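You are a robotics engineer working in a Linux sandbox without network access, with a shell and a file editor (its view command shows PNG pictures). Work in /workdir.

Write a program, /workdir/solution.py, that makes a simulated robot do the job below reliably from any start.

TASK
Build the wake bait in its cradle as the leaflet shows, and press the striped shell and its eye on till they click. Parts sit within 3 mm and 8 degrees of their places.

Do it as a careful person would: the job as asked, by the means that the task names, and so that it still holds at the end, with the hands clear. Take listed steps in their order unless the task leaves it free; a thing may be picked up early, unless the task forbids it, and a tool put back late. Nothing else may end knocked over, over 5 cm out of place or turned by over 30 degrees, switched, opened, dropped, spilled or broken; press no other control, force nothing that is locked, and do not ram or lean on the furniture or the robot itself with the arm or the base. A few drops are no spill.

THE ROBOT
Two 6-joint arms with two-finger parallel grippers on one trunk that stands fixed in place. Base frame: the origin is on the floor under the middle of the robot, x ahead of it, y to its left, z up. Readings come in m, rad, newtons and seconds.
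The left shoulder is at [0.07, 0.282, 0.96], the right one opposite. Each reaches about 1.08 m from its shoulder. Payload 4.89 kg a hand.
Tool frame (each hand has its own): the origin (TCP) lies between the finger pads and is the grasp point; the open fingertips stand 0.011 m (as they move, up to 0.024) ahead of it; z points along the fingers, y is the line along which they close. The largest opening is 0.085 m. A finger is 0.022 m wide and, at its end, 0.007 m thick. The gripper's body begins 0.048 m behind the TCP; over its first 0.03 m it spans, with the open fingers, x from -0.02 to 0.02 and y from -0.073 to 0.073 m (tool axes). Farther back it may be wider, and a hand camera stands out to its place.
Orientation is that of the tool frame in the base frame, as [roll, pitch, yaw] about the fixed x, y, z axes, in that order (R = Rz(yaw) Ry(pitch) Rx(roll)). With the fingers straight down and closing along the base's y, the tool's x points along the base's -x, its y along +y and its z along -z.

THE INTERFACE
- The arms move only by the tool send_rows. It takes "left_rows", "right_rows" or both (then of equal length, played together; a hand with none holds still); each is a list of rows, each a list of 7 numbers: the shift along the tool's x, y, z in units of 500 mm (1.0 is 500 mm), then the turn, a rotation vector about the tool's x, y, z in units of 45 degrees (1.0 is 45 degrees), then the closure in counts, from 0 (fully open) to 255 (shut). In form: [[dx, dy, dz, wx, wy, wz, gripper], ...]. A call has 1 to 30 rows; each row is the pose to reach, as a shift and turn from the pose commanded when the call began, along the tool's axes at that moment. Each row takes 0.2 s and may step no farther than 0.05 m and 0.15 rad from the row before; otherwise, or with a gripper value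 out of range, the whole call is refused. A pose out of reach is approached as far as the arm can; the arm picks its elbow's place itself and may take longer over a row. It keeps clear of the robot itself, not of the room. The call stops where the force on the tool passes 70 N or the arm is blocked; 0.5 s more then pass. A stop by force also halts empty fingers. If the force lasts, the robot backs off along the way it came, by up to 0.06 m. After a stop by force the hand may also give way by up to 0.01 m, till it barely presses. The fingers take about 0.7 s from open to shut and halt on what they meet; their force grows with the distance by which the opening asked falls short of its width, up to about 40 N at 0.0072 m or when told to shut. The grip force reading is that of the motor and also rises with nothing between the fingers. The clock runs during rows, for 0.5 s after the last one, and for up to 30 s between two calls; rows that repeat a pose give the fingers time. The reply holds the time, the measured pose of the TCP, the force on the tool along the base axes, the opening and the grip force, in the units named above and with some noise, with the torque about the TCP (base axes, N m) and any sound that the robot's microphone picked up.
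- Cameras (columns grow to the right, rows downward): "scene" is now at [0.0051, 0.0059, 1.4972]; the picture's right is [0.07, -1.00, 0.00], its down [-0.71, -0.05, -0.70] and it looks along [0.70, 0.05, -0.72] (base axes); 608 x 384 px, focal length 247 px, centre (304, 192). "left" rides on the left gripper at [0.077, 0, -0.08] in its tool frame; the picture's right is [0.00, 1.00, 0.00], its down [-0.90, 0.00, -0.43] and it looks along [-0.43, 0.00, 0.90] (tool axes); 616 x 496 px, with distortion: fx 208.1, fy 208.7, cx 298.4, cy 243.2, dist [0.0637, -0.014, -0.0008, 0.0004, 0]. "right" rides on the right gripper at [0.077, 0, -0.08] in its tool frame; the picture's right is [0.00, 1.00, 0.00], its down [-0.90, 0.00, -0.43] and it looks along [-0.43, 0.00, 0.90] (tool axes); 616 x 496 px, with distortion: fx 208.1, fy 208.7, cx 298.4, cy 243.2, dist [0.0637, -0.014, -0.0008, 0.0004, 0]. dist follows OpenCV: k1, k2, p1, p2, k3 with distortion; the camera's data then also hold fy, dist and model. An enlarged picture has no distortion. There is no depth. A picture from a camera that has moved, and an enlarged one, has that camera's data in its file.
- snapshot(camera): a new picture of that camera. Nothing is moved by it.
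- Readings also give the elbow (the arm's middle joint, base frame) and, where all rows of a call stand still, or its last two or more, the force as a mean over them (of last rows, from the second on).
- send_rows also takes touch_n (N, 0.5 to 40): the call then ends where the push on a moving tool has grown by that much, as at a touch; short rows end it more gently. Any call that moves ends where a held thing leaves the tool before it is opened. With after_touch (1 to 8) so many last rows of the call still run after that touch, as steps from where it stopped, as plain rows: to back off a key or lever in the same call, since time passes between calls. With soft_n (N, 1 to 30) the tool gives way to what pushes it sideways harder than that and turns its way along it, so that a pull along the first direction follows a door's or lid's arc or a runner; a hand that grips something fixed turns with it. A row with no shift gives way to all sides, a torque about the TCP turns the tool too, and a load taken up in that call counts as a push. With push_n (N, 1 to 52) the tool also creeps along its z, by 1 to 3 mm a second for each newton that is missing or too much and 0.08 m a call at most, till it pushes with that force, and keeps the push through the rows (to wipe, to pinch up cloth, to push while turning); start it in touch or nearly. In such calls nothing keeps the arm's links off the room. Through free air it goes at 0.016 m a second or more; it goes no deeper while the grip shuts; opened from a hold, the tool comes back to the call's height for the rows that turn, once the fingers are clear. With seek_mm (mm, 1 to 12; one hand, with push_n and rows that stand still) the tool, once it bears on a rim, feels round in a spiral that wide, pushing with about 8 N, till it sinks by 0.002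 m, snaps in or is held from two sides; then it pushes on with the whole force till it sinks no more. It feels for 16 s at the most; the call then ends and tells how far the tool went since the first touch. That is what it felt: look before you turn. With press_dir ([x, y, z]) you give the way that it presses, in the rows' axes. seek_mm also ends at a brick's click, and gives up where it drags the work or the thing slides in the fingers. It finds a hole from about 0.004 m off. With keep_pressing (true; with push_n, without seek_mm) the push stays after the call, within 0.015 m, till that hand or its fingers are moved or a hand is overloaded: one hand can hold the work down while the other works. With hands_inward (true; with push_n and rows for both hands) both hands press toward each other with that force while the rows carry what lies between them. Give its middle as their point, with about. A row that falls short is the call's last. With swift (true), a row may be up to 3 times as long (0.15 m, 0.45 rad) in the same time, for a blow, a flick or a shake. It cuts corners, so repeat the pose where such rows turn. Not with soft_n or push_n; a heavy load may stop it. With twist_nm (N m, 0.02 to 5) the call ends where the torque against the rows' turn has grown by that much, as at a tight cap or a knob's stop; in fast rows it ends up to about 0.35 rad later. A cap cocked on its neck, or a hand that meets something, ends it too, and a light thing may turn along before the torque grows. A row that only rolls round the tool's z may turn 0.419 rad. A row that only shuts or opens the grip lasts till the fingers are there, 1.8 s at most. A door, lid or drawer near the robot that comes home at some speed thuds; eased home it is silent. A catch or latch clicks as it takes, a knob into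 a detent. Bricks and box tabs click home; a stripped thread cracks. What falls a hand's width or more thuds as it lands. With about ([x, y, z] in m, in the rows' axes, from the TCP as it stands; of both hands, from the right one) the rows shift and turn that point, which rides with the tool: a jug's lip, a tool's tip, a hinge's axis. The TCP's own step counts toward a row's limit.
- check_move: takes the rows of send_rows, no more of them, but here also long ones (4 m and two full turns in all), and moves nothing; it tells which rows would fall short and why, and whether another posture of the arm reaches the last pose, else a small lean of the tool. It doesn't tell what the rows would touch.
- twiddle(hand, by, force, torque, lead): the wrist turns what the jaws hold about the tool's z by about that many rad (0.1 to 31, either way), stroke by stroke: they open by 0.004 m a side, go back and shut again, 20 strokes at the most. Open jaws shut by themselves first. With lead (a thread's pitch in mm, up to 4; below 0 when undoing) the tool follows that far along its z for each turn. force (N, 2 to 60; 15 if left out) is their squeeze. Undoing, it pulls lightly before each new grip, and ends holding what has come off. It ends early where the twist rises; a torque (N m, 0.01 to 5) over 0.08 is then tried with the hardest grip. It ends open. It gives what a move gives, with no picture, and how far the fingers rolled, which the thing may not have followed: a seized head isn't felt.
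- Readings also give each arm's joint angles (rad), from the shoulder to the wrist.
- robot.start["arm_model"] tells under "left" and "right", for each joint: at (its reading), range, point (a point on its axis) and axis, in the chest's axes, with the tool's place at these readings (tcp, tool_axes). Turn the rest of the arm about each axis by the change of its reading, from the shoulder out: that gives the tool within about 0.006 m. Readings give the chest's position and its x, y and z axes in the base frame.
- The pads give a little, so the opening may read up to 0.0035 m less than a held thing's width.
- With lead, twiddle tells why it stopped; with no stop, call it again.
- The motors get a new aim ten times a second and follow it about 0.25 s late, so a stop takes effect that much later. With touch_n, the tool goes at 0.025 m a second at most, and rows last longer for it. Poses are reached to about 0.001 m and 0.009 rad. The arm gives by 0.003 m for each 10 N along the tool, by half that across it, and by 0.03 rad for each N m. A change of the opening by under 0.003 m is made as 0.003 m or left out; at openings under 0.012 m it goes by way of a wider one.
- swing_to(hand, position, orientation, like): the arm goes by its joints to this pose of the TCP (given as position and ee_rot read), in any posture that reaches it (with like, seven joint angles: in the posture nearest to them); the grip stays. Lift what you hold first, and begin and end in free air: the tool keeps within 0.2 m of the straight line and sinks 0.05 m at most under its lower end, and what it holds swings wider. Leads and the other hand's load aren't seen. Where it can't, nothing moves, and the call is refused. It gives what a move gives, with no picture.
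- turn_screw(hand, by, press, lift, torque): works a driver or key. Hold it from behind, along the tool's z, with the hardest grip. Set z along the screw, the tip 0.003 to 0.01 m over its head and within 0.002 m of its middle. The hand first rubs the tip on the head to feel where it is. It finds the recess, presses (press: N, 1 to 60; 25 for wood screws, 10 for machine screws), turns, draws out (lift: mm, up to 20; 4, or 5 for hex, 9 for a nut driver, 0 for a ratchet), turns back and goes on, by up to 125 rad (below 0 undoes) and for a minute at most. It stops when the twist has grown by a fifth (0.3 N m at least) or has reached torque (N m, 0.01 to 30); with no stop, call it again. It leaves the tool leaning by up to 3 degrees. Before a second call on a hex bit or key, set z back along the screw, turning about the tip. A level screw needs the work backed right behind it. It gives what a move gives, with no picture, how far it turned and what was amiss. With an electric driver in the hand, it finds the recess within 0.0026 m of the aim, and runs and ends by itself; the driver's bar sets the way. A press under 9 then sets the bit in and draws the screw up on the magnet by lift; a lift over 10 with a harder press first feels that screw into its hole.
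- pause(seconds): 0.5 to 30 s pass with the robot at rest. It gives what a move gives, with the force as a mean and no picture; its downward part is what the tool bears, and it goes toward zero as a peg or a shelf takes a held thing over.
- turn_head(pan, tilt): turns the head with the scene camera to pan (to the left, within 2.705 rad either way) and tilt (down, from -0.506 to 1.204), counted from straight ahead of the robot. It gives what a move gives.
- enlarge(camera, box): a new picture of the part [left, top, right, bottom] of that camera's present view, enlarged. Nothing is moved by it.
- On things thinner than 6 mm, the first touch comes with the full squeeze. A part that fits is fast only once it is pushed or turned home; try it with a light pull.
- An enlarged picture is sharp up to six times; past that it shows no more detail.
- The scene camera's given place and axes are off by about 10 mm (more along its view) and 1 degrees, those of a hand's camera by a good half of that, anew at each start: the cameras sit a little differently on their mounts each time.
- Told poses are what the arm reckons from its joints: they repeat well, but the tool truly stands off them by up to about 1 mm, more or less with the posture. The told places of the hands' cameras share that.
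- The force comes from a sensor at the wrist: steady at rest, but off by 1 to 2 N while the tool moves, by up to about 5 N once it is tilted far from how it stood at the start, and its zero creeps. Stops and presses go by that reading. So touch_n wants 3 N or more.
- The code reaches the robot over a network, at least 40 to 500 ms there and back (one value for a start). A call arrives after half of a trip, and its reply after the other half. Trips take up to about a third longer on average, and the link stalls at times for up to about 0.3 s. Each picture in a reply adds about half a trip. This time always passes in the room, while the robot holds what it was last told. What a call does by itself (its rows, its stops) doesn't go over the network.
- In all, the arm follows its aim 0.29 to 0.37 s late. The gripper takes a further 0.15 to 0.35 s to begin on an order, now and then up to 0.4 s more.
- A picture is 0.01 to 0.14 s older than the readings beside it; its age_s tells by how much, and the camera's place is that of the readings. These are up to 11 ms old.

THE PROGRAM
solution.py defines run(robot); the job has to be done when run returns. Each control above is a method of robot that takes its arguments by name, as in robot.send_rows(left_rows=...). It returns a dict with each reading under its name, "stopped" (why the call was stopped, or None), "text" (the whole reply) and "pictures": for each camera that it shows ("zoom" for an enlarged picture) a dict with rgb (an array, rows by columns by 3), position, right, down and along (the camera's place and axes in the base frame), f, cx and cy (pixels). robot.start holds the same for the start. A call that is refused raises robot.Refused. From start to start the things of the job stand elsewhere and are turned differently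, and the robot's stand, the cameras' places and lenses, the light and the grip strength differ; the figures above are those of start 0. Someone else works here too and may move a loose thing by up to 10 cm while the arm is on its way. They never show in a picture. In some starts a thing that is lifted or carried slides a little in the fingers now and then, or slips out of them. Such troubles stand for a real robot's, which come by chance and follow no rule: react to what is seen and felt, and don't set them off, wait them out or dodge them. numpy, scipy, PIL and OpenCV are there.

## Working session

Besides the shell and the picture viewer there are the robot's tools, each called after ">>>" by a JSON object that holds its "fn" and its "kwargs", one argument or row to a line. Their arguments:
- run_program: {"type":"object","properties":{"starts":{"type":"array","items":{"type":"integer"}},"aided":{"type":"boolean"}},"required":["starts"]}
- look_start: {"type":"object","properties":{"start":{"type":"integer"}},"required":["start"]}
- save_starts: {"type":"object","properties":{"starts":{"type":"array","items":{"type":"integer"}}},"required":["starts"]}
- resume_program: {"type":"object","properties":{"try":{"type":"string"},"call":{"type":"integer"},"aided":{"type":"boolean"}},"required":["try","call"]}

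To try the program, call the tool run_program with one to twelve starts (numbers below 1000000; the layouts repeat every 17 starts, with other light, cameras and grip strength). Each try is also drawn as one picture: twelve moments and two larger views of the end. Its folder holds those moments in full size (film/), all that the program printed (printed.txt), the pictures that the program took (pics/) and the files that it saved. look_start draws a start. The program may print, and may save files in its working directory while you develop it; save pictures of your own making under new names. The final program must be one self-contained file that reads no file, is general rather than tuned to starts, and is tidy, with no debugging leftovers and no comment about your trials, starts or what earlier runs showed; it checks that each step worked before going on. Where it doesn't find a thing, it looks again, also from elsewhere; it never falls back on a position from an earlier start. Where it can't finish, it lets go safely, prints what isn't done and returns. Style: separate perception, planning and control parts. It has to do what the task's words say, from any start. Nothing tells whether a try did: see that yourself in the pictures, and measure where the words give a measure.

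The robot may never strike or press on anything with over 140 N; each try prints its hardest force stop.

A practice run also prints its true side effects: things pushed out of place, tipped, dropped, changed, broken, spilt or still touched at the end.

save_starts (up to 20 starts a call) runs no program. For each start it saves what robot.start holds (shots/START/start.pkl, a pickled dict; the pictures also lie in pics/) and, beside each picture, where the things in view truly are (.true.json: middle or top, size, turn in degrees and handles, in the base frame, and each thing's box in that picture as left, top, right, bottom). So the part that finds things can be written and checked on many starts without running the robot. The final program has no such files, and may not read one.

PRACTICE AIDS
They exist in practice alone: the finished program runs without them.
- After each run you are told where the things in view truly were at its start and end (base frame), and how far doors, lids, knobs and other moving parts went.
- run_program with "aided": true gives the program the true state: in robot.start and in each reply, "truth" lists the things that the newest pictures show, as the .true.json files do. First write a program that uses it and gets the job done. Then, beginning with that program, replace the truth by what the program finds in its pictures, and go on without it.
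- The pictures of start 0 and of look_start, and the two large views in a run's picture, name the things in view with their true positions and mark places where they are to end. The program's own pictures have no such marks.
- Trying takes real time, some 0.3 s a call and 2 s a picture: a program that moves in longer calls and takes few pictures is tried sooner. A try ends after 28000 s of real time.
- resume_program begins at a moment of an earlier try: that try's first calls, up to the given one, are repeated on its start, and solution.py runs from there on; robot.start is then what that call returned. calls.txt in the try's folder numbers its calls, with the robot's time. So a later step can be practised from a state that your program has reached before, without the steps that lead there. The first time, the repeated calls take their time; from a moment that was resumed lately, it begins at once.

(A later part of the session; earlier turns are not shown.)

```bash
cd /workdir; mkdir -p dev; cat > dev/truths.py <<'E'
import json,glob,pickle
for s in range(17):
    th={}
    for c in ('scene','right','left'):
        d=json.load(open(f'shots/{s}/pics/000_{c}.true.json'))
        for t in d['things']:
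            th[(t['name'],tuple(t['centre']))]=t
    d=pickle.load(open(f'shots/{s}/start.pkl','rb'))
    print('==',s,d['left_position'],d['right_position'],d['chest position'],d['head pan, tilt'])
    for k in sorted(th):
        t=th[k]
        print('   ',t['name'],t['centre'],t.get('size'),t.get('yaw'),t.get('tilt'),t.get('foot_top_z'))
E
python3 dev/truths.py
```

```text
== 0 [0.5869, 0.322, 1.0372] [0.6213, -0.2253, 1.0974] [-0.0, -0.0001, 0.96] [0.065, 0.798]
    ballast slug [0.693, 0.328, 0.745] [0.011, 0.011, 0.018] 179.0 90 [0.739, 0.752]
    ballast slug [0.742, 0.315, 0.749] [0.011, 0.011, 0.018] 104.0 0 [0.74, 0.758]
    ballast slug [0.749, 0.242, 0.758] [0.011, 0.011, 0.018] -22.0 0 [0.749, 0.767]
    diving lip [0.73, -0.22, 0.768] [0.003, 0.048, 0.035] -90.0 0 [0.751, 0.786]
    hook hanger [0.654, -0.17, 0.758] [0.034, 0.01, 0.018] -47.0 0 [0.749, 0.767]
    hook hanger [0.887, -0.049, 0.758] [0.034, 0.01, 0.018] -87.0 0 [0.749, 0.767]
    hook hanger [0.906, -0.192, 0.758] [0.034, 0.01, 0.018] -56.0 0 [0.749, 0.767]
    hook hanger [0.97, 0.09, 0.75] [0.034, 0.01, 0.018] -122.0 3 [0.74, 0.759]
    lure cradle [0.71, -0.05, 0.764] [0.24, 0.12, 0.031] 1.0 0 [0.749, 0.78]
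    lure eye [0.86, -0.222, 0.756] [0.014, 0.014, 0.013] -131.0 0 [0.749, 0.762]
    pocketed lure shell [0.891, 0.155, 0.758] [0.19, 0.053, 0.018] -88.0 2 [0.748, 0.767]
    rattle ball [0.671, 0.205, 0.767] [0.014, 0.014, 0.014] -90.0 0 [0.76, 0.774]
    rattle ball [0.721, 0.205, 0.767] [0.014, 0.014, 0.014] -90.0 0 [0.76, 0.774]
    rattle ball [0.771, 0.205, 0.767] [0.014, 0.014, 0.014] -90.0 0 [0.76, 0.774]
    striped lure shell [0.726, 0.094, 0.758] [0.19, 0.053, 0.018] -17.0 0 [0.749, 0.766]
    teal t-shirt [0.776, 0.464, 0.779] None None None None
== 1 [0.6315, 0.2514, 1.0065] [0.6245, -0.1852, 1.017] [0.0, -0.0001, 0.9601] [-0.028, 0.792]
    ballast slug [0.645, -0.021, 0.758] [0.011, 0.011, 0.018] 158.0 0 [0.749, 0.767]
    ballast slug [0.669, 0.239, 0.758] [0.011, 0.011, 0.018] -146.0 0 [0.749, 0.767]
    ballast slug [0.682, 0.314, 0.749] [0.011, 0.011, 0.018] 82.0 0 [0.74, 0.758]
    diving lip [0.73, -0.22, 0.768] [0.003, 0.048, 0.035] -90.0 0 [0.751, 0.786]
    hook hanger [0.635, -0.213, 0.758] [0.034, 0.01, 0.018] 25.0 0 [0.749, 0.767]
    hook hanger [0.819, -0.038, 0.758] [0.034, 0.01, 0.018] 95.0 0 [0.749, 0.767]
    hook hanger [0.832, 0.052, 0.758] [0.034, 0.01, 0.018] 130.0 0 [0.749, 0.767]
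    hook hanger [0.885, -0.222, 0.758] [0.034, 0.01, 0.018] 86.0 0 [0.749, 0.767]
    lure cradle [0.736, 0.025, 0.764] [0.24, 0.12, 0.031] -90.0 0 [0.749, 0.78]
    lure eye [0.778, -0.183, 0.756] [0.014, 0.014, 0.013] 37.0 0 [0.749, 0.762]
    pocketed lure shell [0.891, 0.155, 0.758] [0.19, 0.053, 0.018] -88.0 2 [0.748, 0.767]
    rattle ball [0.671, 0.205, 0.767] [0.014, 0.014, 0.014] -90.0 0 [0.76, 0.774]
    rattle ball [0.721, 0.205, 0.767] [0.014, 0.014, 0.014] -90.0 0 [0.76, 0.774]
    rattle ball [0.771, 0.205, 0.767] [0.014, 0.014, 0.014] -90.0 0 [0.76, 0.774]
    striped lure shell [0.891, -0.085, 0.758] [0.19, 0.053, 0.018] -92.0 0 [0.749, 0.766]
    teal t-shirt [0.776, 0.464, 0.779] None None None None
== 2 [0.5116, 0.2286, 1.0943] [0.5439, -0.1357, 1.0678] [-0.0, 0.0, 0.9602] [0.051, 0.747]
    ballast slug [0.696, 0.179, 0.758] [0.011, 0.011, 0.018] -89.0 0 [0.749, 0.767]
    ballast slug [0.751, 0.303, 0.758] [0.011, 0.011, 0.018] -15.0 0 [0.749, 0.767]
    ballast slug [0.845, 0.295, 0.758] [0.011, 0.011, 0.018] 40.0 0 [0.749, 0.767]
    diving lip [0.78, -0.22, 0.768] [0.003, 0.048, 0.035] -90.0 0 [0.751, 0.786]
    hook hanger [0.689, -0.028, 0.758] [0.034, 0.01, 0.018] 29.0 0 [0.749, 0.767]
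    hook hanger [0.856, -0.211, 0.762] [0.034, 0.01, 0.018] -42.0 18 [0.748, 0.776]
    hook hanger [0.872, -0.118, 0.758] [0.034, 0.01, 0.018] 124.0 0 [0.749, 0.767]
    hook hanger [0.977, 0.034, 0.758] [0.034, 0.01, 0.018] -13.0 0 [0.749, 0.767]
    lure cradle [0.786, 0.025, 0.764] [0.24, 0.12, 0.031] -90.0 0 [0.749, 0.78]
    lure eye [0.758, -0.196, 0.756] [0.014, 0.014, 0.013] 110.0 0 [0.749, 0.762]
    pocketed lure shell [0.925, 0.17, 0.758] [0.19, 0.053, 0.018] 63.0 2 [0.748, 0.767]
    rattle ball [0.721, 0.205, 0.767] [0.014, 0.014, 0.014] -90.0 0 [0.76, 0.774]
    rattle ball [0.771, 0.205, 0.767] [0.014, 0.014, 0.014] -90.0 0 [0.76, 0.774]
    rattle ball [0.821, 0.205, 0.767] [0.014, 0.014, 0.014] -90.0 0 [0.76, 0.774]
    striped lure shell [0.948, -0.12, 0.758] [0.19, 0.053, 0.018] 83.0 0 [0.749, 0.766]
== 3 [0.7201, 0.3349, 0.9946] [0.5959, -0.1415, 1.0358] [0.0001, -0.0001, 0.9601] [0.045, 0.775]
    ballast slug [0.612, 0.227, 0.746] [0.011, 0.011, 0.018] -93.0 90 [0.738, 0.753]
    ballast slug [0.631, 0.272, 0.758] [0.011, 0.011, 0.018] -75.0 0 [0.749, 0.767]
    ballast slug [0.775, 0.314, 0.749] [0.011, 0.011, 0.018] 60.0 0 [0.74, 0.758]
    diving lip [0.73, -0.22, 0.768] [0.003, 0.048, 0.035] -90.0 0 [0.751, 0.786]
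    hook hanger [0.597, 0.049, 0.745] [0.034, 0.01, 0.018] 148.0 90 [0.74, 0.75]
    hook hanger [0.801, -0.125, 0.754] [0.034, 0.01, 0.018] 90.0 90 [0.749, 0.759]
    hook hanger [0.836, -0.266, 0.745] [0.034, 0.01, 0.018] 14.0 90 [0.74, 0.75]
    hook hanger [0.948, 0.021, 0.758] [0.034, 0.01, 0.018] 106.0 0 [0.749, 0.767]
    lure cradle [0.717, 0.052, 0.764] [0.24, 0.12, 0.031] 90.0 0 [0.749, 0.78]
    lure eye [0.727, -0.247, 0.756] [0.014, 0.014, 0.013] 22.0 0 [0.749, 0.762]
    pocketed lure shell [0.885, 0.127, 0.758] [0.19, 0.053, 0.018] 94.0 2 [0.748, 0.767]
    rattle ball [0.671, 0.205, 0.767] [0.014, 0.014, 0.014] -90.0 0 [0.76, 0.774]
    rattle ball [0.721, 0.205, 0.767] [0.014, 0.014, 0.014] -90.0 0 [0.76, 0.774]
    rattle ball [0.771, 0.205, 0.767] [0.014, 0.014, 0.014] -90.0 0 [0.76, 0.774]
    striped lure shell [0.867, -0.122, 0.758] [0.19, 0.053, 0.018] -94.0 0 [0.749, 0.766]
    teal t-shirt [0.776, 0.464, 0.779] None None None None
== 4 [0.5101, 0.3056, 1.0148] [0.6786, -0.2158, 0.9882] [-0.0001, -0.0001, 0.9602] [0.126, 0.757]
    ballast slug [0.692, 0.095, 0.758] [0.011, 0.011, 0.018] 157.0 0 [0.749, 0.767]
    ballast slug [0.692, 0.295, 0.758] [0.011, 0.011, 0.018] -14.0 0 [0.749, 0.767]
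    ballast slug [0.755, 0.347, 0.758] [0.011, 0.011, 0.018] -132.0 0 [0.749, 0.767]
    diving lip [0.78, -0.17, 0.768] [0.003, 0.048, 0.035] -90.0 0 [0.751, 0.786]
    folded teal t-shirt [0.832, -0.352, 0.792] [0.215, 0.244, 0.021] -90.0 0 [0.781, 0.802]
    hook hanger [0.715, -0.17, 0.761] [0.034, 0.01, 0.018] 138.0 10 [0.749, 0.773]
    hook hanger [0.726, -0.129, 0.758] [0.034, 0.01, 0.018] 2.0 0 [0.749, 0.767]
    hook hanger [0.83, -0.079, 0.762] [0.034, 0.01, 0.018] -49.0 15 [0.749, 0.775]
    hook hanger [0.874, 0.068, 0.758] [0.034, 0.01, 0.018] 104.0 0 [0.749, 0.767]
    lure cradle [0.786, 0.075, 0.764] [0.24, 0.12, 0.031] -90.0 0 [0.749, 0.78]
    lure eye [0.873, -0.139, 0.756] [0.014, 0.014, 0.013] -104.0 0 [0.749, 0.762]
    pocketed lure shell [0.941, 0.205, 0.758] [0.19, 0.053, 0.018] -88.0 2 [0.748, 0.767]
    rattle ball [0.721, 0.255, 0.767] [0.014, 0.014, 0.014] -90.0 0 [0.76, 0.774]
    rattle ball [0.771, 0.255, 0.767] [0.014, 0.014, 0.014] -90.0 0 [0.76, 0.774]
    rattle ball [0.821, 0.255, 0.767] [0.014, 0.014, 0.014] -90.0 0 [0.76, 0.774]
    striped lure shell [0.958, -0.095, 0.758] [0.19, 0.053, 0.018] 106.0 0 [0.749, 0.766]
== 5 [0.5391, 0.2735, 1.0008] [0.5299, -0.1836, 1.0924] [0.0, -0.0002, 0.96] [0.101, 0.627]
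    ballast slug [0.684, 0.216, 0.758] [0.011, 0.011, 0.018] -171.0 0 [0.749, 0.767]
    ballast slug [0.703, 0.15, 0.758] [0.011, 0.011, 0.018] -176.0 0 [0.749, 0.767]
    ballast slug [0.833, 0.287, 0.758] [0.011, 0.011, 0.018] -16.0 0 [0.749, 0.767]
    diving lip [0.78, -0.17, 0.768] [0.003, 0.048, 0.035] -90.0 0 [0.751, 0.786]
    hook hanger [0.684, -0.178, 0.758] [0.034, 0.01, 0.018] -166.0 0 [0.749, 0.767]
    hook hanger [0.761, -0.196, 0.758] [0.034, 0.01, 0.018] 157.0 0 [0.749, 0.767]
    hook hanger [0.821, -0.102, 0.766] [0.034, 0.01, 0.018] -90.0 0 [0.757, 0.775]
    hook hanger [0.858, -0.087, 0.758] [0.034, 0.01, 0.018] -25.0 0 [0.749, 0.767]
    lure cradle [0.786, 0.075, 0.764] [0.24, 0.12, 0.031] -90.0 0 [0.749, 0.78]
    lure eye [0.726, -0.128, 0.756] [0.014, 0.014, 0.013] 3.0 90 [0.748, 0.764]
    pocketed lure shell [0.922, 0.238, 0.758] [0.19, 0.053, 0.018] -101.0 2 [0.748, 0.767]
    rattle ball [0.721, 0.255, 0.767] [0.014, 0.014, 0.014] -90.0 0 [0.76, 0.774]
    rattle ball [0.771, 0.255, 0.767] [0.014, 0.014, 0.014] -90.0 0 [0.76, 0.774]
    rattle ball [0.821, 0.255, 0.767] [0.014, 0.014, 0.014] -90.0 0 [0.76, 0.774]
    striped lure shell [0.941, -0.035, 0.758] [0.19, 0.053, 0.018] -92.0 0 [0.749, 0.766]
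    teal t-shirt [0.826, 0.514, 0.779] None None None None
== 6 [0.6166, 0.366, 1.0229] [0.5219, -0.2033, 1.0664] [-0.0002, 0.0001, 0.9598] [0.105, 0.764]
    ballast slug [0.707, 0.293, 0.758] [0.011, 0.011, 0.018] 164.0 0 [0.749, 0.767]
    ballast slug [0.883, 0.291, 0.758] [0.011, 0.011, 0.018] -94.0 0 [0.749, 0.767]
    ballast slug [0.993, 0.237, 0.758] [0.011, 0.011, 0.018] 21.0 0 [0.749, 0.767]
    diving lip [0.78, -0.22, 0.768] [0.003, 0.048, 0.035] -90.0 0 [0.751, 0.786]
    hook hanger [0.683, -0.036, 0.758] [0.034, 0.01, 0.018] 75.0 0 [0.749, 0.767]
    hook hanger [0.8, -0.136, 0.766] [0.034, 0.01, 0.018] 73.0 90 [0.748, 0.783]
    hook hanger [0.879, 0.006, 0.758] [0.034, 0.01, 0.018] -79.0 0 [0.749, 0.767]
    hook hanger [0.922, -0.252, 0.758] [0.034, 0.01, 0.018] -29.0 0 [0.749, 0.767]
    lure cradle [0.786, 0.025, 0.764] [0.24, 0.12, 0.031] -90.0 0 [0.749, 0.78]
    lure eye [0.734, -0.245, 0.756] [0.014, 0.014, 0.013] 171.0 0 [0.749, 0.762]
    pocketed lure shell [0.941, 0.155, 0.758] [0.19, 0.053, 0.018] -88.0 2 [0.748, 0.767]
    rattle ball [0.721, 0.205, 0.767] [0.014, 0.014, 0.014] -90.0 0 [0.76, 0.774]
    rattle ball [0.771, 0.205, 0.767] [0.014, 0.014, 0.014] -90.0 0 [0.76, 0.774]
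    rattle ball [0.821, 0.205, 0.767] [0.014, 0.014, 0.014] -90.0 0 [0.76, 0.774]
    striped lure shell [0.941, -0.085, 0.758] [0.19, 0.053, 0.018] -92.0 0 [0.749, 0.766]
    teal t-shirt [0.826, 0.464, 0.779] None None None None
== 7 [0.651, 0.3578, 1.0364] [0.5882, -0.1628, 0.9895] [-0.0001, 0.0002, 0.9601] [0.126, 0.806]
    ballast slug [0.603, 0.297, 0.745] [0.011, 0.011, 0.018] -90.0 90 [0.738, 0.753]
    ballast slug [0.635, 0.122, 0.758] [0.011, 0.011, 0.018] -96.0 0 [0.749, 0.767]
    ballast slug [0.847, 0.311, 0.749] [0.011, 0.011, 0.018] -93.0 0 [0.74, 0.758]
    diving lip [0.73, -0.22, 0.768] [0.003, 0.048, 0.035] -90.0 0 [0.751, 0.786]
    hook hanger [0.606, -0.038, 0.745] [0.034, 0.01, 0.018] -75.0 90 [0.74, 0.75]
    hook hanger [0.824, -0.056, 0.758] [0.034, 0.01, 0.018] -117.0 0 [0.749, 0.767]
    hook hanger [0.843, -0.203, 0.758] [0.034, 0.01, 0.018] -166.0 0 [0.749, 0.767]
    hook hanger [0.961, -0.149, 0.758] [0.034, 0.01, 0.018] 3.0 0 [0.749, 0.767]
    lure cradle [0.736, 0.025, 0.764] [0.24, 0.12, 0.031] -90.0 0 [0.749, 0.78]
    lure eye [0.753, -0.174, 0.756] [0.014, 0.014, 0.013] -171.0 0 [0.749, 0.762]
    pocketed lure shell [0.898, 0.13, 0.758] [0.19, 0.053, 0.018] 82.0 2 [0.748, 0.767]
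    rattle ball [0.671, 0.205, 0.767] [0.014, 0.014, 0.014] -90.0 0 [0.76, 0.774]
    rattle ball [0.721, 0.205, 0.767] [0.014, 0.014, 0.014] -90.0 0 [0.76, 0.774]
    rattle ball [0.771, 0.205, 0.767] [0.014, 0.014, 0.014] -90.0 0 [0.76, 0.774]
    striped lure shell [0.891, -0.085, 0.758] [0.19, 0.053, 0.018] -92.0 0 [0.749, 0.766]
    teal t-shirt [0.776, 0.464, 0.779] None None None None
== 8 [0.5495, 0.4238, 1.0132] [0.5324, -0.1768, 1.0021] [-0.0001, 0.0001, 0.9601] [0.066, 0.792]
    ballast slug [0.8, 0.422, 0.745] [0.011, 0.011, 0.018] -178.0 90 [0.739, 0.752]
    ballast slug [0.838, 0.425, 0.745] [0.011, 0.011, 0.018] 176.0 90 [0.739, 0.752]
    ballast slug [1.012, 0.324, 0.758] [0.011, 0.011, 0.018] 45.0 0 [0.749, 0.767]
    diving lip [0.78, -0.12, 0.768] [0.003, 0.048, 0.035] -90.0 0 [0.751, 0.786]
    hook hanger [0.684, -0.068, 0.758] [0.034, 0.01, 0.018] 47.0 0 [0.749, 0.767]
    hook hanger [0.789, -0.034, 0.761] [0.034, 0.01, 0.018] 155.0 11 [0.748, 0.773]
    hook hanger [0.909, -0.141, 0.758] [0.034, 0.01, 0.018] -22.0 0 [0.749, 0.767]
    hook hanger [0.994, -0.026, 0.758] [0.034, 0.01, 0.018] 100.0 0 [0.749, 0.767]
    lure cradle [0.786, 0.125, 0.764] [0.24, 0.12, 0.031] -90.0 0 [0.749, 0.78]
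    lure eye [0.785, -0.094, 0.756] [0.014, 0.014, 0.013] -143.0 0 [0.749, 0.762]
    pocketed lure shell [0.941, 0.255, 0.758] [0.19, 0.053, 0.018] -88.0 2 [0.748, 0.767]
    rattle ball [0.721, 0.305, 0.767] [0.014, 0.014, 0.014] -90.0 0 [0.76, 0.774]
    rattle ball [0.771, 0.305, 0.767] [0.014, 0.014, 0.014] -90.0 0 [0.76, 0.774]
    rattle ball [0.821, 0.305, 0.767] [0.014, 0.014, 0.014] -90.0 0 [0.76, 0.774]
    striped lure shell [0.941, 0.015, 0.758] [0.19, 0.053, 0.018] -92.0 0 [0.749, 0.766]
    teal t-shirt [0.826, 0.564, 0.779] None None None None
== 9 [0.5369, 0.3641, 1.0079] [0.5338, -0.1725, 1.0809] [0.0002, 0.0001, 0.9599] [-0.103, 0.604]
    ballast slug [0.685, 0.323, 0.758] [0.011, 0.011, 0.018] 154.0 0 [0.749, 0.767]
    ballast slug [0.702, 0.03, 0.758] [0.011, 0.011, 0.018] 171.0 0 [0.749, 0.767]
    ballast slug [0.861, 0.368, 0.745] [0.011, 0.011, 0.018] 177.0 90 [0.739, 0.752]
    diving lip [0.78, -0.17, 0.768] [0.003, 0.048, 0.035] -90.0 0 [0.751, 0.786]
    hook hanger [0.685, 0.115, 0.758] [0.034, 0.01, 0.018] 74.0 0 [0.749, 0.767]
    hook hanger [0.844, -0.137, 0.758] [0.034, 0.01, 0.018] -69.0 0 [0.749, 0.767]
    hook hanger [0.882, 0.029, 0.758] [0.034, 0.01, 0.018] 132.0 0 [0.749, 0.767]
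    hook hanger [0.884, -0.047, 0.758] [0.034, 0.01, 0.018] 131.0 0 [0.749, 0.767]
    lure cradle [0.786, 0.075, 0.764] [0.24, 0.12, 0.031] -90.0 0 [0.749, 0.78]
    lure eye [0.886, -0.135, 0.756] [0.014, 0.014, 0.013] 101.0 0 [0.749, 0.762]
    pocketed lure shell [0.933, 0.229, 0.758] [0.19, 0.053, 0.018] -59.0 2 [0.748, 0.767]
    rattle ball [0.721, 0.255, 0.767] [0.014, 0.014, 0.014] -90.0 0 [0.76, 0.774]
    rattle ball [0.771, 0.255, 0.767] [0.014, 0.014, 0.014] -90.0 0 [0.76, 0.774]
    rattle ball [0.821, 0.255, 0.767] [0.014, 0.014, 0.014] -90.0 0 [0.76, 0.774]
    striped lure shell [0.941, -0.035, 0.758] [0.19, 0.053, 0.018] -92.0 0 [0.749, 0.766]
    teal t-shirt [0.826, 0.514, 0.779] None None None None
== 10 [0.6339, 0.3355, 1.0193] [0.5395, -0.1517, 1.0894] [0.0, -0.0001, 0.9599] [0.017, 0.782]
    ballast slug [0.667, 0.216, 0.758] [0.011, 0.011, 0.018] 163.0 0 [0.749, 0.767]
    ballast slug [0.818, 0.305, 0.758] [0.011, 0.011, 0.018] -3.0 0 [0.749, 0.767]
    ballast slug [0.901, 0.322, 0.758] [0.011, 0.011, 0.018] 161.0 0 [0.749, 0.767]
    diving lip [0.73, -0.17, 0.768] [0.003, 0.048, 0.035] -90.0 0 [0.751, 0.786]
    hook hanger [0.624, -0.077, 0.758] [0.034, 0.01, 0.018] 135.0 0 [0.749, 0.767]
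    hook hanger [0.83, 0.002, 0.758] [0.034, 0.01, 0.018] -90.0 0 [0.749, 0.767]
    hook hanger [0.858, -0.171, 0.758] [0.034, 0.01, 0.018] -89.0 0 [0.749, 0.767]
    lure cradle [0.736, 0.075, 0.764] [0.24, 0.12, 0.031] -90.0 0 [0.749, 0.78]
    lure eye [0.667, -0.122, 0.756] [0.014, 0.014, 0.013] -139.0 180 [0.749, 0.762]
    pocketed lure shell [0.891, 0.205, 0.758] [0.19, 0.053, 0.018] -88.0 2 [0.748, 0.767]
    rattle ball [0.671, 0.255, 0.767] [0.014, 0.014, 0.014] -90.0 0 [0.76, 0.774]
    rattle ball [0.721, 0.255, 0.767] [0.014, 0.014, 0.014] -90.0 0 [0.76, 0.774]
    rattle ball [0.771, 0.255, 0.767] [0.014, 0.014, 0.014] -90.0 0 [0.76, 0.774]
    shallow basket [0.786, 0.505, 0.78] [0.3, 0.225, 0.08] 0.0 0 [0.74, 0.82]
    striped lure shell [0.891, -0.035, 0.758] [0.19, 0.053, 0.018] -92.0 0 [0.749, 0.766]
    teal t-shirt [0.776, 0.514, 0.779] None None None None
== 11 [0.633, 0.2825, 1.0878] [0.5397, -0.1514, 0.9945] [0.0001, 0.0, 0.9599] [-0.033, 0.791]
    ballast slug [0.631, 0.103, 0.758] [0.011, 0.011, 0.018] 113.0 0 [0.749, 0.767]
    ballast slug [0.638, 0.309, 0.758] [0.011, 0.011, 0.018] -116.0 0 [0.749, 0.767]
    ballast slug [0.88, 0.346, 0.758] [0.011, 0.011, 0.018] 169.0 0 [0.749, 0.767]
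    diving lip [0.73, -0.17, 0.768] [0.003, 0.048, 0.035] -90.0 0 [0.751, 0.786]
    folded teal t-shirt [0.782, -0.352, 0.792] [0.215, 0.244, 0.021] -90.0 0 [0.781, 0.802]
    hook hanger [0.719, -0.117, 0.758] [0.034, 0.01, 0.018] 65.0 0 [0.749, 0.767]
    hook hanger [0.829, 0.089, 0.758] [0.034, 0.01, 0.018] -90.0 0 [0.749, 0.767]
    hook hanger [0.839, -0.222, 0.745] [0.034, 0.01, 0.018] -8.0 90 [0.74, 0.75]
    hook hanger [0.965, 0.016, 0.758] [0.034, 0.01, 0.018] -63.0 0 [0.749, 0.767]
    lure cradle [0.736, 0.075, 0.764] [0.24, 0.12, 0.031] -90.0 0 [0.749, 0.78]
    lure eye [0.702, -0.2, 0.756] [0.014, 0.014, 0.013] 58.0 0 [0.749, 0.762]
    pocketed lure shell [0.891, 0.205, 0.758] [0.19, 0.053, 0.018] -88.0 2 [0.748, 0.767]
    rattle ball [0.671, 0.255, 0.767] [0.014, 0.014, 0.014] -90.0 0 [0.76, 0.774]
    rattle ball [0.721, 0.255, 0.767] [0.014, 0.014, 0.014] -90.0 0 [0.76, 0.774]
    rattle ball [0.771, 0.255, 0.767] [0.014, 0.014, 0.014] -90.0 0 [0.76, 0.774]
    striped lure shell [0.891, -0.035, 0.758] [0.19, 0.053, 0.018] -92.0 0 [0.749, 0.766]
== 12 [0.5946, 0.3243, 1.0264] [0.6359, -0.1632, 1.0752] [-0.0, -0.0, 0.96] [0.187, 0.799]
    ballast slug [0.619, 0.39, 0.749] [0.011, 0.011, 0.018] 99.0 0 [0.74, 0.758]
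    ballast slug [0.65, 0.218, 0.758] [0.011, 0.011, 0.018] 33.0 0 [0.749, 0.767]
    ballast slug [0.875, 0.412, 0.749] [0.011, 0.011, 0.018] 3.0 0 [0.74, 0.758]
    diving lip [0.73, -0.12, 0.768] [0.003, 0.048, 0.035] -90.0 0 [0.751, 0.786]
    folded teal t-shirt [0.782, -0.302, 0.792] [0.215, 0.244, 0.021] -90.0 0 [0.781, 0.802]
    folded teal t-shirt [0.786, -0.307, 0.771] [0.215, 0.244, 0.021] -89.0 0 [0.759, 0.783]
    hook hanger [0.619, -0.12, 0.758] [0.034, 0.01, 0.018] -149.0 0 [0.749, 0.767]
    hook hanger [0.623, -0.022, 0.758] [0.034, 0.01, 0.018] -146.0 0 [0.749, 0.767]
    hook hanger [0.947, -0.008, 0.758] [0.034, 0.01, 0.018] 22.0 0 [0.749, 0.767]
    lure cradle [0.736, 0.125, 0.764] [0.24, 0.12, 0.031] -90.0 0 [0.749, 0.78]
    lure eye [0.872, -0.147, 0.756] [0.014, 0.014, 0.013] -3.0 0 [0.749, 0.762]
    pocketed lure shell [0.858, 0.261, 0.758] [0.19, 0.053, 0.018] -96.0 2 [0.748, 0.767]
    rattle ball [0.671, 0.305, 0.767] [0.014, 0.014, 0.014] -90.0 0 [0.76, 0.774]
    rattle ball [0.721, 0.305, 0.767] [0.014, 0.014, 0.014] -90.0 0 [0.76, 0.774]
    rattle ball [0.771, 0.305, 0.767] [0.014, 0.014, 0.014] -90.0 0 [0.76, 0.774]
    striped lure shell [0.869, 0.045, 0.758] [0.19, 0.053, 0.018] 102.0 0 [0.749, 0.766]
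== 13 [0.5774, 0.3039, 1.0729] [0.5987, -0.1835, 1.0947] [-0.0, 0.0002, 0.96] [0.284, 0.623]
    ballast slug [0.632, 0.01, 0.758] [0.011, 0.011, 0.018] -45.0 0 [0.749, 0.767]
    ballast slug [0.64, 0.158, 0.758] [0.011, 0.011, 0.018] -153.0 0 [0.749, 0.767]
    ballast slug [0.827, 0.242, 0.758] [0.011, 0.011, 0.018] -40.0 0 [0.749, 0.767]
    diving lip [0.73, -0.22, 0.768] [0.003, 0.048, 0.035] -90.0 0 [0.751, 0.786]
    hook hanger [0.721, -0.152, 0.766] [0.034, 0.01, 0.018] -90.0 0 [0.757, 0.775]
    hook hanger [0.753, -0.165, 0.758] [0.034, 0.01, 0.018] -110.0 0 [0.749, 0.767]
    hook hanger [0.816, -0.052, 0.758] [0.034, 0.01, 0.018] -92.0 0 [0.749, 0.767]
    hook hanger [0.892, -0.212, 0.758] [0.034, 0.01, 0.018] 95.0 0 [0.749, 0.767]
    lure cradle [0.736, 0.025, 0.764] [0.24, 0.12, 0.031] -90.0 0 [0.749, 0.78]
    lure eye [0.871, -0.28, 0.747] [0.014, 0.014, 0.013] 151.0 180 [0.74, 0.753]
    pocketed lure shell [0.887, 0.206, 0.758] [0.19, 0.053, 0.018] 97.0 2 [0.748, 0.767]
    rattle ball [0.671, 0.205, 0.767] [0.014, 0.014, 0.014] -90.0 0 [0.76, 0.774]
    rattle ball [0.721, 0.205, 0.767] [0.014, 0.014, 0.014] -90.0 0 [0.76, 0.774]
    rattle ball [0.771, 0.205, 0.767] [0.014, 0.014, 0.014] -90.0 0 [0.76, 0.774]
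    striped lure shell [0.916, -0.062, 0.758] [0.19, 0.053, 0.018] -75.0 0 [0.749, 0.766]
    teal t-shirt [0.776, 0.464, 0.779] None None None None
== 14 [0.6604, 0.3583, 1.0931] [0.5386, -0.1543, 1.0918] [0.0001, 0.0, 0.9601] [0.127, 0.801]
    ballast slug [0.608, 0.269, 0.745] [0.011, 0.011, 0.018] 86.0 90 [0.739, 0.752]
    ballast slug [0.638, 0.171, 0.758] [0.011, 0.011, 0.018] 8.0 0 [0.749, 0.767]
    ballast slug [0.861, 0.313, 0.749] [0.011, 0.011, 0.018] 64.0 0 [0.74, 0.758]
    diving lip [0.73, -0.22, 0.768] [0.003, 0.048, 0.035] -90.0 0 [0.751, 0.786]
    hook hanger [0.829, 0.136, 0.758] [0.034, 0.01, 0.018] 56.0 0 [0.749, 0.767]
    hook hanger [0.833, -0.208, 0.758] [0.034, 0.01, 0.018] -90.0 0 [0.749, 0.767]
    hook hanger [0.867, -0.077, 0.758] [0.034, 0.01, 0.018] 94.0 0 [0.749, 0.767]
    hook hanger [0.871, -0.192, 0.758] [0.034, 0.01, 0.018] 23.0 0 [0.749, 0.767]
    lure cradle [0.707, 0.022, 0.764] [0.24, 0.12, 0.031] 93.0 0 [0.749, 0.78]
    lure eye [0.761, -0.246, 0.756] [0.014, 0.014, 0.013] 111.0 0 [0.749, 0.762]
    pocketed lure shell [0.891, 0.155, 0.758] [0.19, 0.053, 0.018] -88.0 2 [0.748, 0.767]
    rattle ball [0.671, 0.205, 0.767] [0.014, 0.014, 0.014] -90.0 0 [0.76, 0.774]
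    rattle ball [0.721, 0.205, 0.767] [0.014, 0.014, 0.014] -90.0 0 [0.76, 0.774]
    rattle ball [0.771, 0.205, 0.767] [0.014, 0.014, 0.014] -90.0 0 [0.76, 0.774]
    striped lure shell [0.938, -0.111, 0.758] [0.19, 0.053, 0.018] -93.0 0 [0.749, 0.766]
    teal t-shirt [0.776, 0.464, 0.779] None None None None
== 15 [0.5031, 0.2462, 1.0906] [0.7167, -0.2645, 0.9894] [0.0, -0.0001, 0.9602] [0.072, 0.808]
    ballast slug [0.799, 0.216, 0.758] [0.011, 0.011, 0.018] -54.0 0 [0.749, 0.767]
    ballast slug [0.808, 0.287, 0.758] [0.011, 0.011, 0.018] -84.0 0 [0.749, 0.767]
    ballast slug [0.828, 0.253, 0.758] [0.011, 0.011, 0.018] 169.0 0 [0.749, 0.767]
    diving lip [0.73, -0.22, 0.768] [0.003, 0.048, 0.035] -90.0 0 [0.751, 0.786]
    folded teal t-shirt [0.782, -0.402, 0.792] [0.215, 0.244, 0.021] -90.0 0 [0.781, 0.802]
    hook hanger [0.604, -0.187, 0.745] [0.034, 0.01, 0.018] 109.0 90 [0.74, 0.75]
    hook hanger [0.628, -0.229, 0.752] [0.034, 0.01, 0.018] 10.0 90 [0.738, 0.766]
    hook hanger [0.749, -0.112, 0.758] [0.034, 0.01, 0.018] -150.0 0 [0.749, 0.767]
    hook hanger [0.943, -0.147, 0.758] [0.034, 0.01, 0.018] -106.0 0 [0.749, 0.767]
    lure cradle [0.736, 0.048, 0.764] [0.24, 0.12, 0.031] -76.0 0 [0.749, 0.78]
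    lure eye [0.707, -0.188, 0.756] [0.014, 0.014, 0.013] -47.0 0 [0.749, 0.762]
    pocketed lure shell [0.921, 0.131, 0.758] [0.19, 0.053, 0.018] -69.0 2 [0.748, 0.767]
    rattle ball [0.671, 0.205, 0.767] [0.014, 0.014, 0.014] -90.0 0 [0.76, 0.774]
    rattle ball [0.721, 0.205, 0.767] [0.014, 0.014, 0.014] -90.0 0 [0.76, 0.774]
    rattle ball [0.771, 0.205, 0.767] [0.014, 0.014, 0.014] -90.0 0 [0.76, 0.774]
    striped lure shell [0.891, -0.085, 0.758] [0.19, 0.053, 0.018] -92.0 0 [0.749, 0.766]
== 16 [0.5366, 0.1621, 1.0535] [0.6174, -0.3103, 1.0329] [-0.0001, 0.0, 0.96] [0.11, 0.738]
    ballast slug [0.753, -0.001, 0.758] [0.011, 0.011, 0.018] -65.0 0 [0.749, 0.767]
    ballast slug [0.753, 0.237, 0.758] [0.011, 0.011, 0.018] -172.0 0 [0.749, 0.767]
    ballast slug [0.756, 0.08, 0.758] [0.011, 0.011, 0.018] 141.0 0 [0.749, 0.767]
    diving lip [0.83, -0.22, 0.768] [0.003, 0.048, 0.035] -90.0 0 [0.751, 0.786]
    folded teal t-shirt [0.882, -0.402, 0.792] [0.215, 0.244, 0.021] -90.0 0 [0.781, 0.802]
    folded teal t-shirt [0.887, -0.407, 0.771] [0.215, 0.244, 0.021] -89.0 0 [0.759, 0.783]
    hook hanger [0.8, -0.122, 0.758] [0.034, 0.01, 0.018] 36.0 0 [0.749, 0.767]
    hook hanger [0.894, -0.221, 0.762] [0.034, 0.01, 0.018] 39.0 16 [0.748, 0.775]
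    hook hanger [0.945, -0.221, 0.758] [0.034, 0.01, 0.018] -27.0 0 [0.749, 0.767]
    lure cradle [0.836, 0.025, 0.764] [0.24, 0.12, 0.031] -90.0 0 [0.749, 0.78]
    lure eye [0.855, -0.183, 0.756] [0.014, 0.014, 0.013] -50.0 0 [0.749, 0.762]
    pocketed lure shell [0.991, 0.155, 0.758] [0.19, 0.053, 0.018] -88.0 2 [0.748, 0.767]
    rattle ball [0.771, 0.205, 0.767] [0.014, 0.014, 0.014] -90.0 0 [0.76, 0.774]
    rattle ball [0.821, 0.205, 0.767] [0.014, 0.014, 0.014] -90.0 0 [0.76, 0.774]
    rattle ball [0.871, 0.205, 0.767] [0.014, 0.014, 0.014] -90.0 0 [0.76, 0.774]
    striped lure shell [1.033, -0.142, 0.758] [0.19, 0.053, 0.018] 83.0 0 [0.749, 0.766]
```

```bash
cd /workdir; cat > solution.py <<'E'
import numpy as np, pickle
from PIL import Image
def run(robot):
    r=robot.enlarge(camera='scene', box=[245,78,345,152])
    print(r['text']); print({k:v for k,v in r['pictures']['zoom'].items() if k!='rgb'}, r['pictures']['zoom']['rgb'].shape)
    r=robot.enlarge(camera='scene', box=[230,140,400,225])
    r=robot.enlarge(camera='right', box=[270,150,450,320])
    print(r['text']); print({k:v for k,v in r['pictures']['zoom'].items() if k!='rgb'}, r['pictures']['zoom']['rgb'].shape)
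    r=robot.enlarge(camera='left', box=[150,200,320,360])
    r=robot.send_rows(left_rows=[[0,0,0,0,0,0,0]])
    print(r['text']); print(r.keys(), r['pictures'].keys())
    print([a for a in dir(robot) if not a.startswith('__')])
E
```

```text
(no output)
```

>>> {"fn": "run_program", "kwargs": {
  "starts": [0],
  "aided": true
}}

```text
start 0: the program ran to its end; ended at 1 s after 5 calls; force stops 0; side effects: none; picture: runs/002_start0/film.png
truly, at the start (base frame, m): lure cradle middle [0.71, -0.05, 0.764], turned 1.0 degrees; pocketed lure shell middle [0.891, 0.155, 0.758], turned -88.0 degrees; ballast slug middle [0.742, 0.315, 0.749], turned 104.0 degrees; rattle ball middle [0.671, 0.205, 0.767], turned -90.0 degrees; ballast slug middle [0.693, 0.328, 0.745], turned 179.0 degrees; rattle ball middle [0.721, 0.205, 0.767], turned -90.0 degrees; ballast slug middle [0.749, 0.242, 0.758], turned -22.0 degrees; rattle ball middle [0.771, 0.205, 0.767], turned -90.0 degrees; hook hanger middle [0.906, -0.192, 0.758], turned -56.0 degrees; hook hanger middle [0.887, -0.049, 0.758], turned -87.0 degrees; hook hanger middle [0.97, 0.09, 0.75], turned -122.0 degrees; hook hanger middle [0.654, -0.17, 0.758], turned -47.0 degrees; diving lip middle [0.73, -0.22, 0.768], turned -90.0 degrees; striped lure shell middle [0.726, 0.094, 0.758], turned -17.0 degrees; lure eye middle [0.86, -0.222, 0.756], turned -131.0 degrees; teal t-shirt middle [0.776, 0.464, 0.779], its own corners (two of the hem, then the upper outer ends) [[0.771, 0.383, 0.746], [0.753, 0.459, 0.745], [0.874, 0.48, 0.745], [0.703, 0.403, 0.747]], the middle of its top edge [0.829, 0.555, 0.746], 17% lying open
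truly, at the end (base frame, m): lure cradle middle [0.71, -0.05, 0.764], turned 1.0 degrees; pocketed lure shell middle [0.891, 0.155, 0.758], turned -88.0 degrees; ballast slug middle [0.742, 0.315, 0.749], turned 104.0 degrees; rattle ball middle [0.671, 0.205, 0.767], turned -90.0 degrees; ballast slug middle [0.693, 0.328, 0.745], turned 179.0 degrees; rattle ball middle [0.721, 0.205, 0.767], turned -90.0 degrees; ballast slug middle [0.749, 0.242, 0.758], turned -22.0 degrees; rattle ball middle [0.771, 0.205, 0.767], turned -90.0 degrees; hook hanger middle [0.906, -0.192, 0.758], turned -56.0 degrees; hook hanger middle [0.887, -0.049, 0.758], turned -87.0 degrees; hook hanger middle [0.97, 0.09, 0.75], turned -122.0 degrees; hook hanger middle [0.654, -0.17, 0.758], turned -47.0 degrees; diving lip middle [0.73, -0.22, 0.768], turned -90.0 degrees; striped lure shell middle [0.726, 0.094, 0.758], turned -17.0 degrees; lure eye middle [0.86, -0.222, 0.756], turned -131.0 degrees; teal t-shirt middle [0.776, 0.464, 0.779], its own corners (two of the hem, then the upper outer ends) [[0.771, 0.383, 0.746], [0.753, 0.459, 0.745], [0.874, 0.48, 0.745], [0.703, 0.403, 0.747]], the middle of its top edge [0.829, 0.555, 0.746], 17% lying open
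5.19 times; it has an f, cx and cy of its own
{'position': array([0.0051, 0.0059, 1.4972]), 'right': array([ 0.065 , -0.9979,  0.    ]), 'down': array([-0.7147, -0.0466, -0.6979]), 'along': array([ 0.6964,  0.0454, -0.7162]), 'f': 1283.5, 'cx': 350.7, 'cy': 591.6, 'age_s': 0.05} (384, 608, 3)
2.99 times; it has an f, cx and cy of its own
{'position': array([ 0.5438, -0.2243,  1.1773]), 'right': array([0.0014, 1.    , 0.0018]), 'down': array([ 0.9032, -0.002 ,  0.4292]), 'along': array([ 4.292e-01,  9.000e-04, -9.032e-01]), 'f': 621.3, 'cx': 130.4, 'cy': 273.6, 'age_s': 0.032} (500, 616, 3)
clock: 1.2
left_position: [0.5869, 0.322, 1.0373]
left_ee_rot: [-3.14, 0.002, -3.141]
left_ft_force: [0.1, -0.3, 0.2]
left_mean force: [0.22, 0.03, 0.13]
left_ft_torque: [0.05, 0.01, 0.0]
left_gripper_width: 0.0852
left_finger_force: 0.1
left_joint angles: [-0.07, 0.096, 0.0, 1.744, 1.84, 1.569, -0.07]
left_elbow: [0.1009, 0.4162, 1.3831]
right_position: [0.6213, -0.2253, 1.0974]
right_ee_rot: [3.14, 0.0, 3.14]
right_ft_force: [0.2, 0.0, 0.1]
right_mean force: [0.0, 0.04, 0.02]
right_ft_torque: [0.02, 0.03, 0.0]
right_gripper_width: 0.0852
right_finger_force: 0.0
right_joint angles: [0.106, 0.209, 0.0, 1.454, 1.663, 1.569, 0.108]
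right_elbow: [0.1471, -0.404, 1.376]
left joints allow a turn about the tool's z of: [2.967, -3.142]
chest position: [-0.0, -0.0001, 0.96]
chest axes: [[1.0, 0.0, 0.0], [0.0, 1.0, 0.0], [0.0, 0.0, 1.0]]
head pan, tilt: [0.065, 0.798]
dict_keys(['stopped', 'text', 'clock', 'left_position', 'left_ee_rot', 'left_ft_force', 'left_mean force', 'left_ft_torque', 'left_gripper_width', 'left_finger_force', 'left_joint angles', 'left_elbow', 'right_position', 'right_ee_rot', 'right_ft_force', 'right_mean force', 'right_ft_torque', 'right_gripper_width', 'right_finger_force', 'right_joint angles', 'right_elbow', "left joints allow a turn about the tool's z of", 'chest position', 'chest axes', 'head pan, tilt', 'truth', 'pictures']) dict_keys([])
['Refused', '_answer', '_n', 'start']
```

```bash
cd /workdir; ls -R runs; cat runs/002_start0/calls.txt
```

```text
runs:
002_start0

runs/002_start0:
calls.txt
film
film.png
pics
printed.txt
solution.py

runs/002_start0/film:
00_0s.png
01_0s.png
02_0s.png
03_0s.png
04_0s.png
05_0s.png
06_1s.png
07_1s.png
08_1s.png
09_1s.png
10_1s.png
11_1s.png

runs/002_start0/pics:
000_left.json
000_left.png
000_right.json
000_right.png
000_scene.json
000_scene.png
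001_zoom.json
001_zoom.png
002_zoom.json
002_zoom.png
003_zoom.json
003_zoom.png
004_zoom.json
004_zoom.png
1 0.1 s enlarge
2 0.1 s enlarge
3 0.2 s enlarge
4 0.3 s enlarge
5 1.2 s send_rows
```

View /workdir/runs/002_start0/film.png

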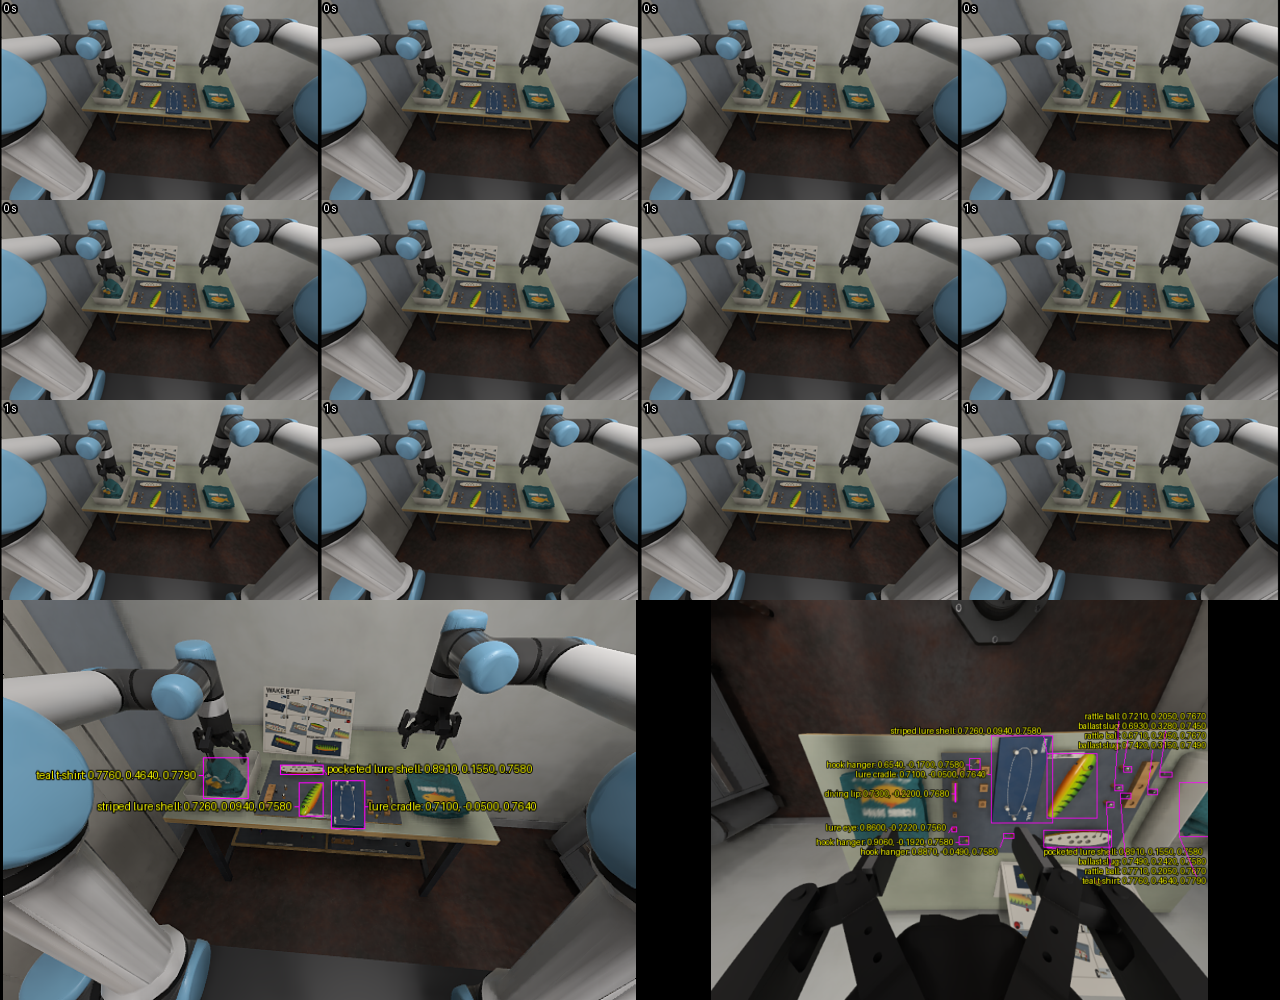

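View /workdir/runs/002_start0/pics/001_zoom.png

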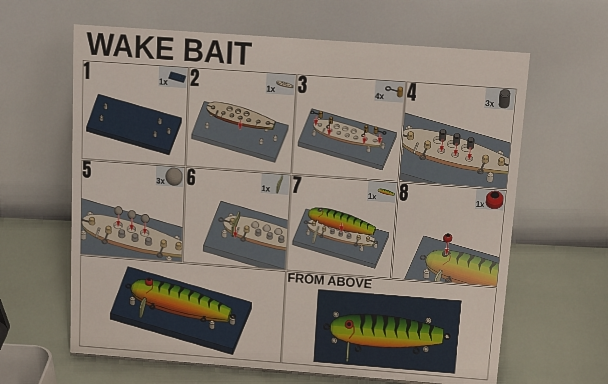

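View /workdir/runs/002_start0/pics/002_zoom.png

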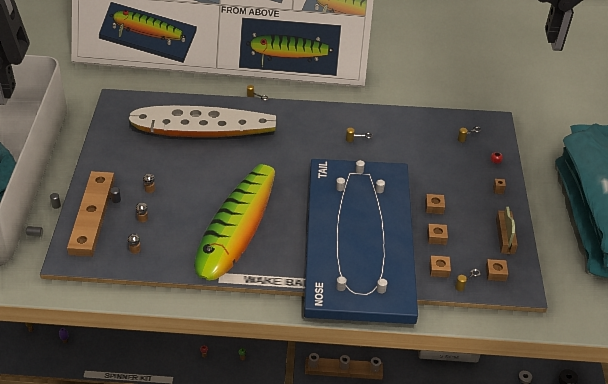

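View /workdir/runs/002_start0/pics/003_zoom.png

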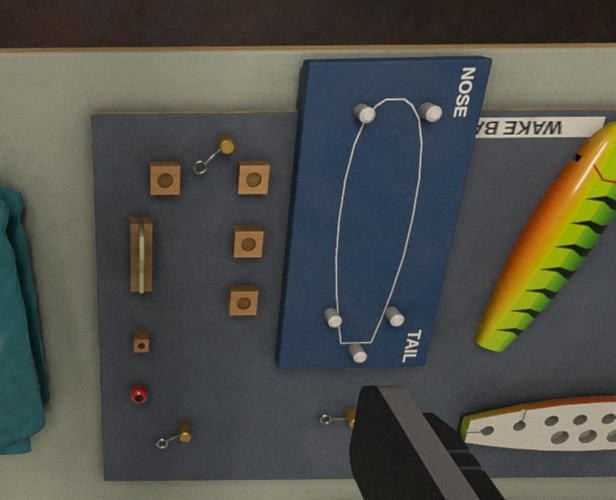

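View /workdir/runs/002_start0/pics/004_zoom.png

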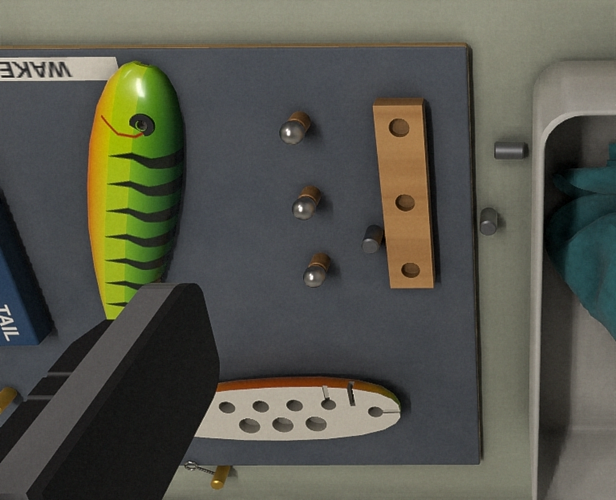

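```bash
cd /workdir; cat > dev/base0.py <<'E'
import numpy as np, pickle, cv2, time
from scipy.spatial.transform import Rotation as Rot
np.set_printoptions(precision=4,suppress=True,linewidth=160)
def down(yaw, tilt=0.0):
    """fingers down; yaw=0: tool x = -base x"""
    return Rot.from_euler('z',yaw).as_matrix()@Rot.from_euler('y',tilt).as_matrix()@np.diag([-1.,1,-1])
class Arm:
    def __init__(s,robot,name):
        s.robot=robot; s.name=name; s.grip=0; s.take(robot.start)
    def take(s,r):
        s.r=r; n=s.name
        s.p=np.array(r[n+'_position']); s.R=Rot.from_euler('xyz',r[n+'_ee_rot']).as_matrix()
        s.f=np.array(r[n+'_ft_force']); s.w=r[n+'_gripper_width']; return r
    def send(s,rows,**k):
        return s.take(s.robot.send_rows(**{s.name+'_rows':rows},**k))
    def move(s,p,R=None,grip=None,step=0.04,rstep=0.13,hold=0,**k):
        R=s.R if R is None else R
        if grip is not None: s.grip=grip
        while True:
            d=s.R.T@(np.array(p)-s.p); w=Rot.from_matrix(s.R.T@R).as_rotvec()
            n=max(1,int(np.ceil(max(np.linalg.norm(d)/step,np.linalg.norm(w)/rstep))))
            m=min(n,30-hold)
            rows=[[*(d*i/n/0.5),*(w*i/n/(np.pi/4)),s.grip] for i in range(1,m+1)]
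            rows+=[rows[-1]]*hold
            r=s.send([[float(a) for a in x] for x in rows],**k)
            if m==n or r['stopped']: return r
    def look(s,target,dist,yaw=0.0,tilt=None):
        """camera axis through target"""
        R=down(yaw,0.445 if tilt is None else tilt)
        al=R@np.array([-0.43,0,0.903]); c=np.array(target)-al*dist
        return s.move(c-R@np.array([0.077,0,-0.08]),R)
E
cat > dev/e1.py <<'E'
def run(robot):
    L=Arm(robot,'left'); Rr=Arm(robot,'right')
    for b in ([248,80,300,116],[290,85,345,120],[248,105,300,140],[290,110,345,150]):
        robot.enlarge(camera='scene', box=b)
    Rr.move([0.6,-0.35,1.1])
    # leaflet
    r=L.look([1.06,0.15,0.86],0.26,0,-0.7); print(r['text'])
    robot.snapshot(camera='left')
    robot.enlarge(camera='left',box=[200,150,400,320])
    r=L.look([0.891,0.155,0.767],0.20,0); print(r['text'])
    robot.snapshot(camera='left')
    robot.enlarge(camera='left',box=[190,160,410,330])
    robot.enlarge(camera='left',box=[190,200,310,290])
    robot.enlarge(camera='left',box=[290,200,410,290])
E
cat dev/base0.py dev/e1.py > solution.py
```

```text
(no output)
```

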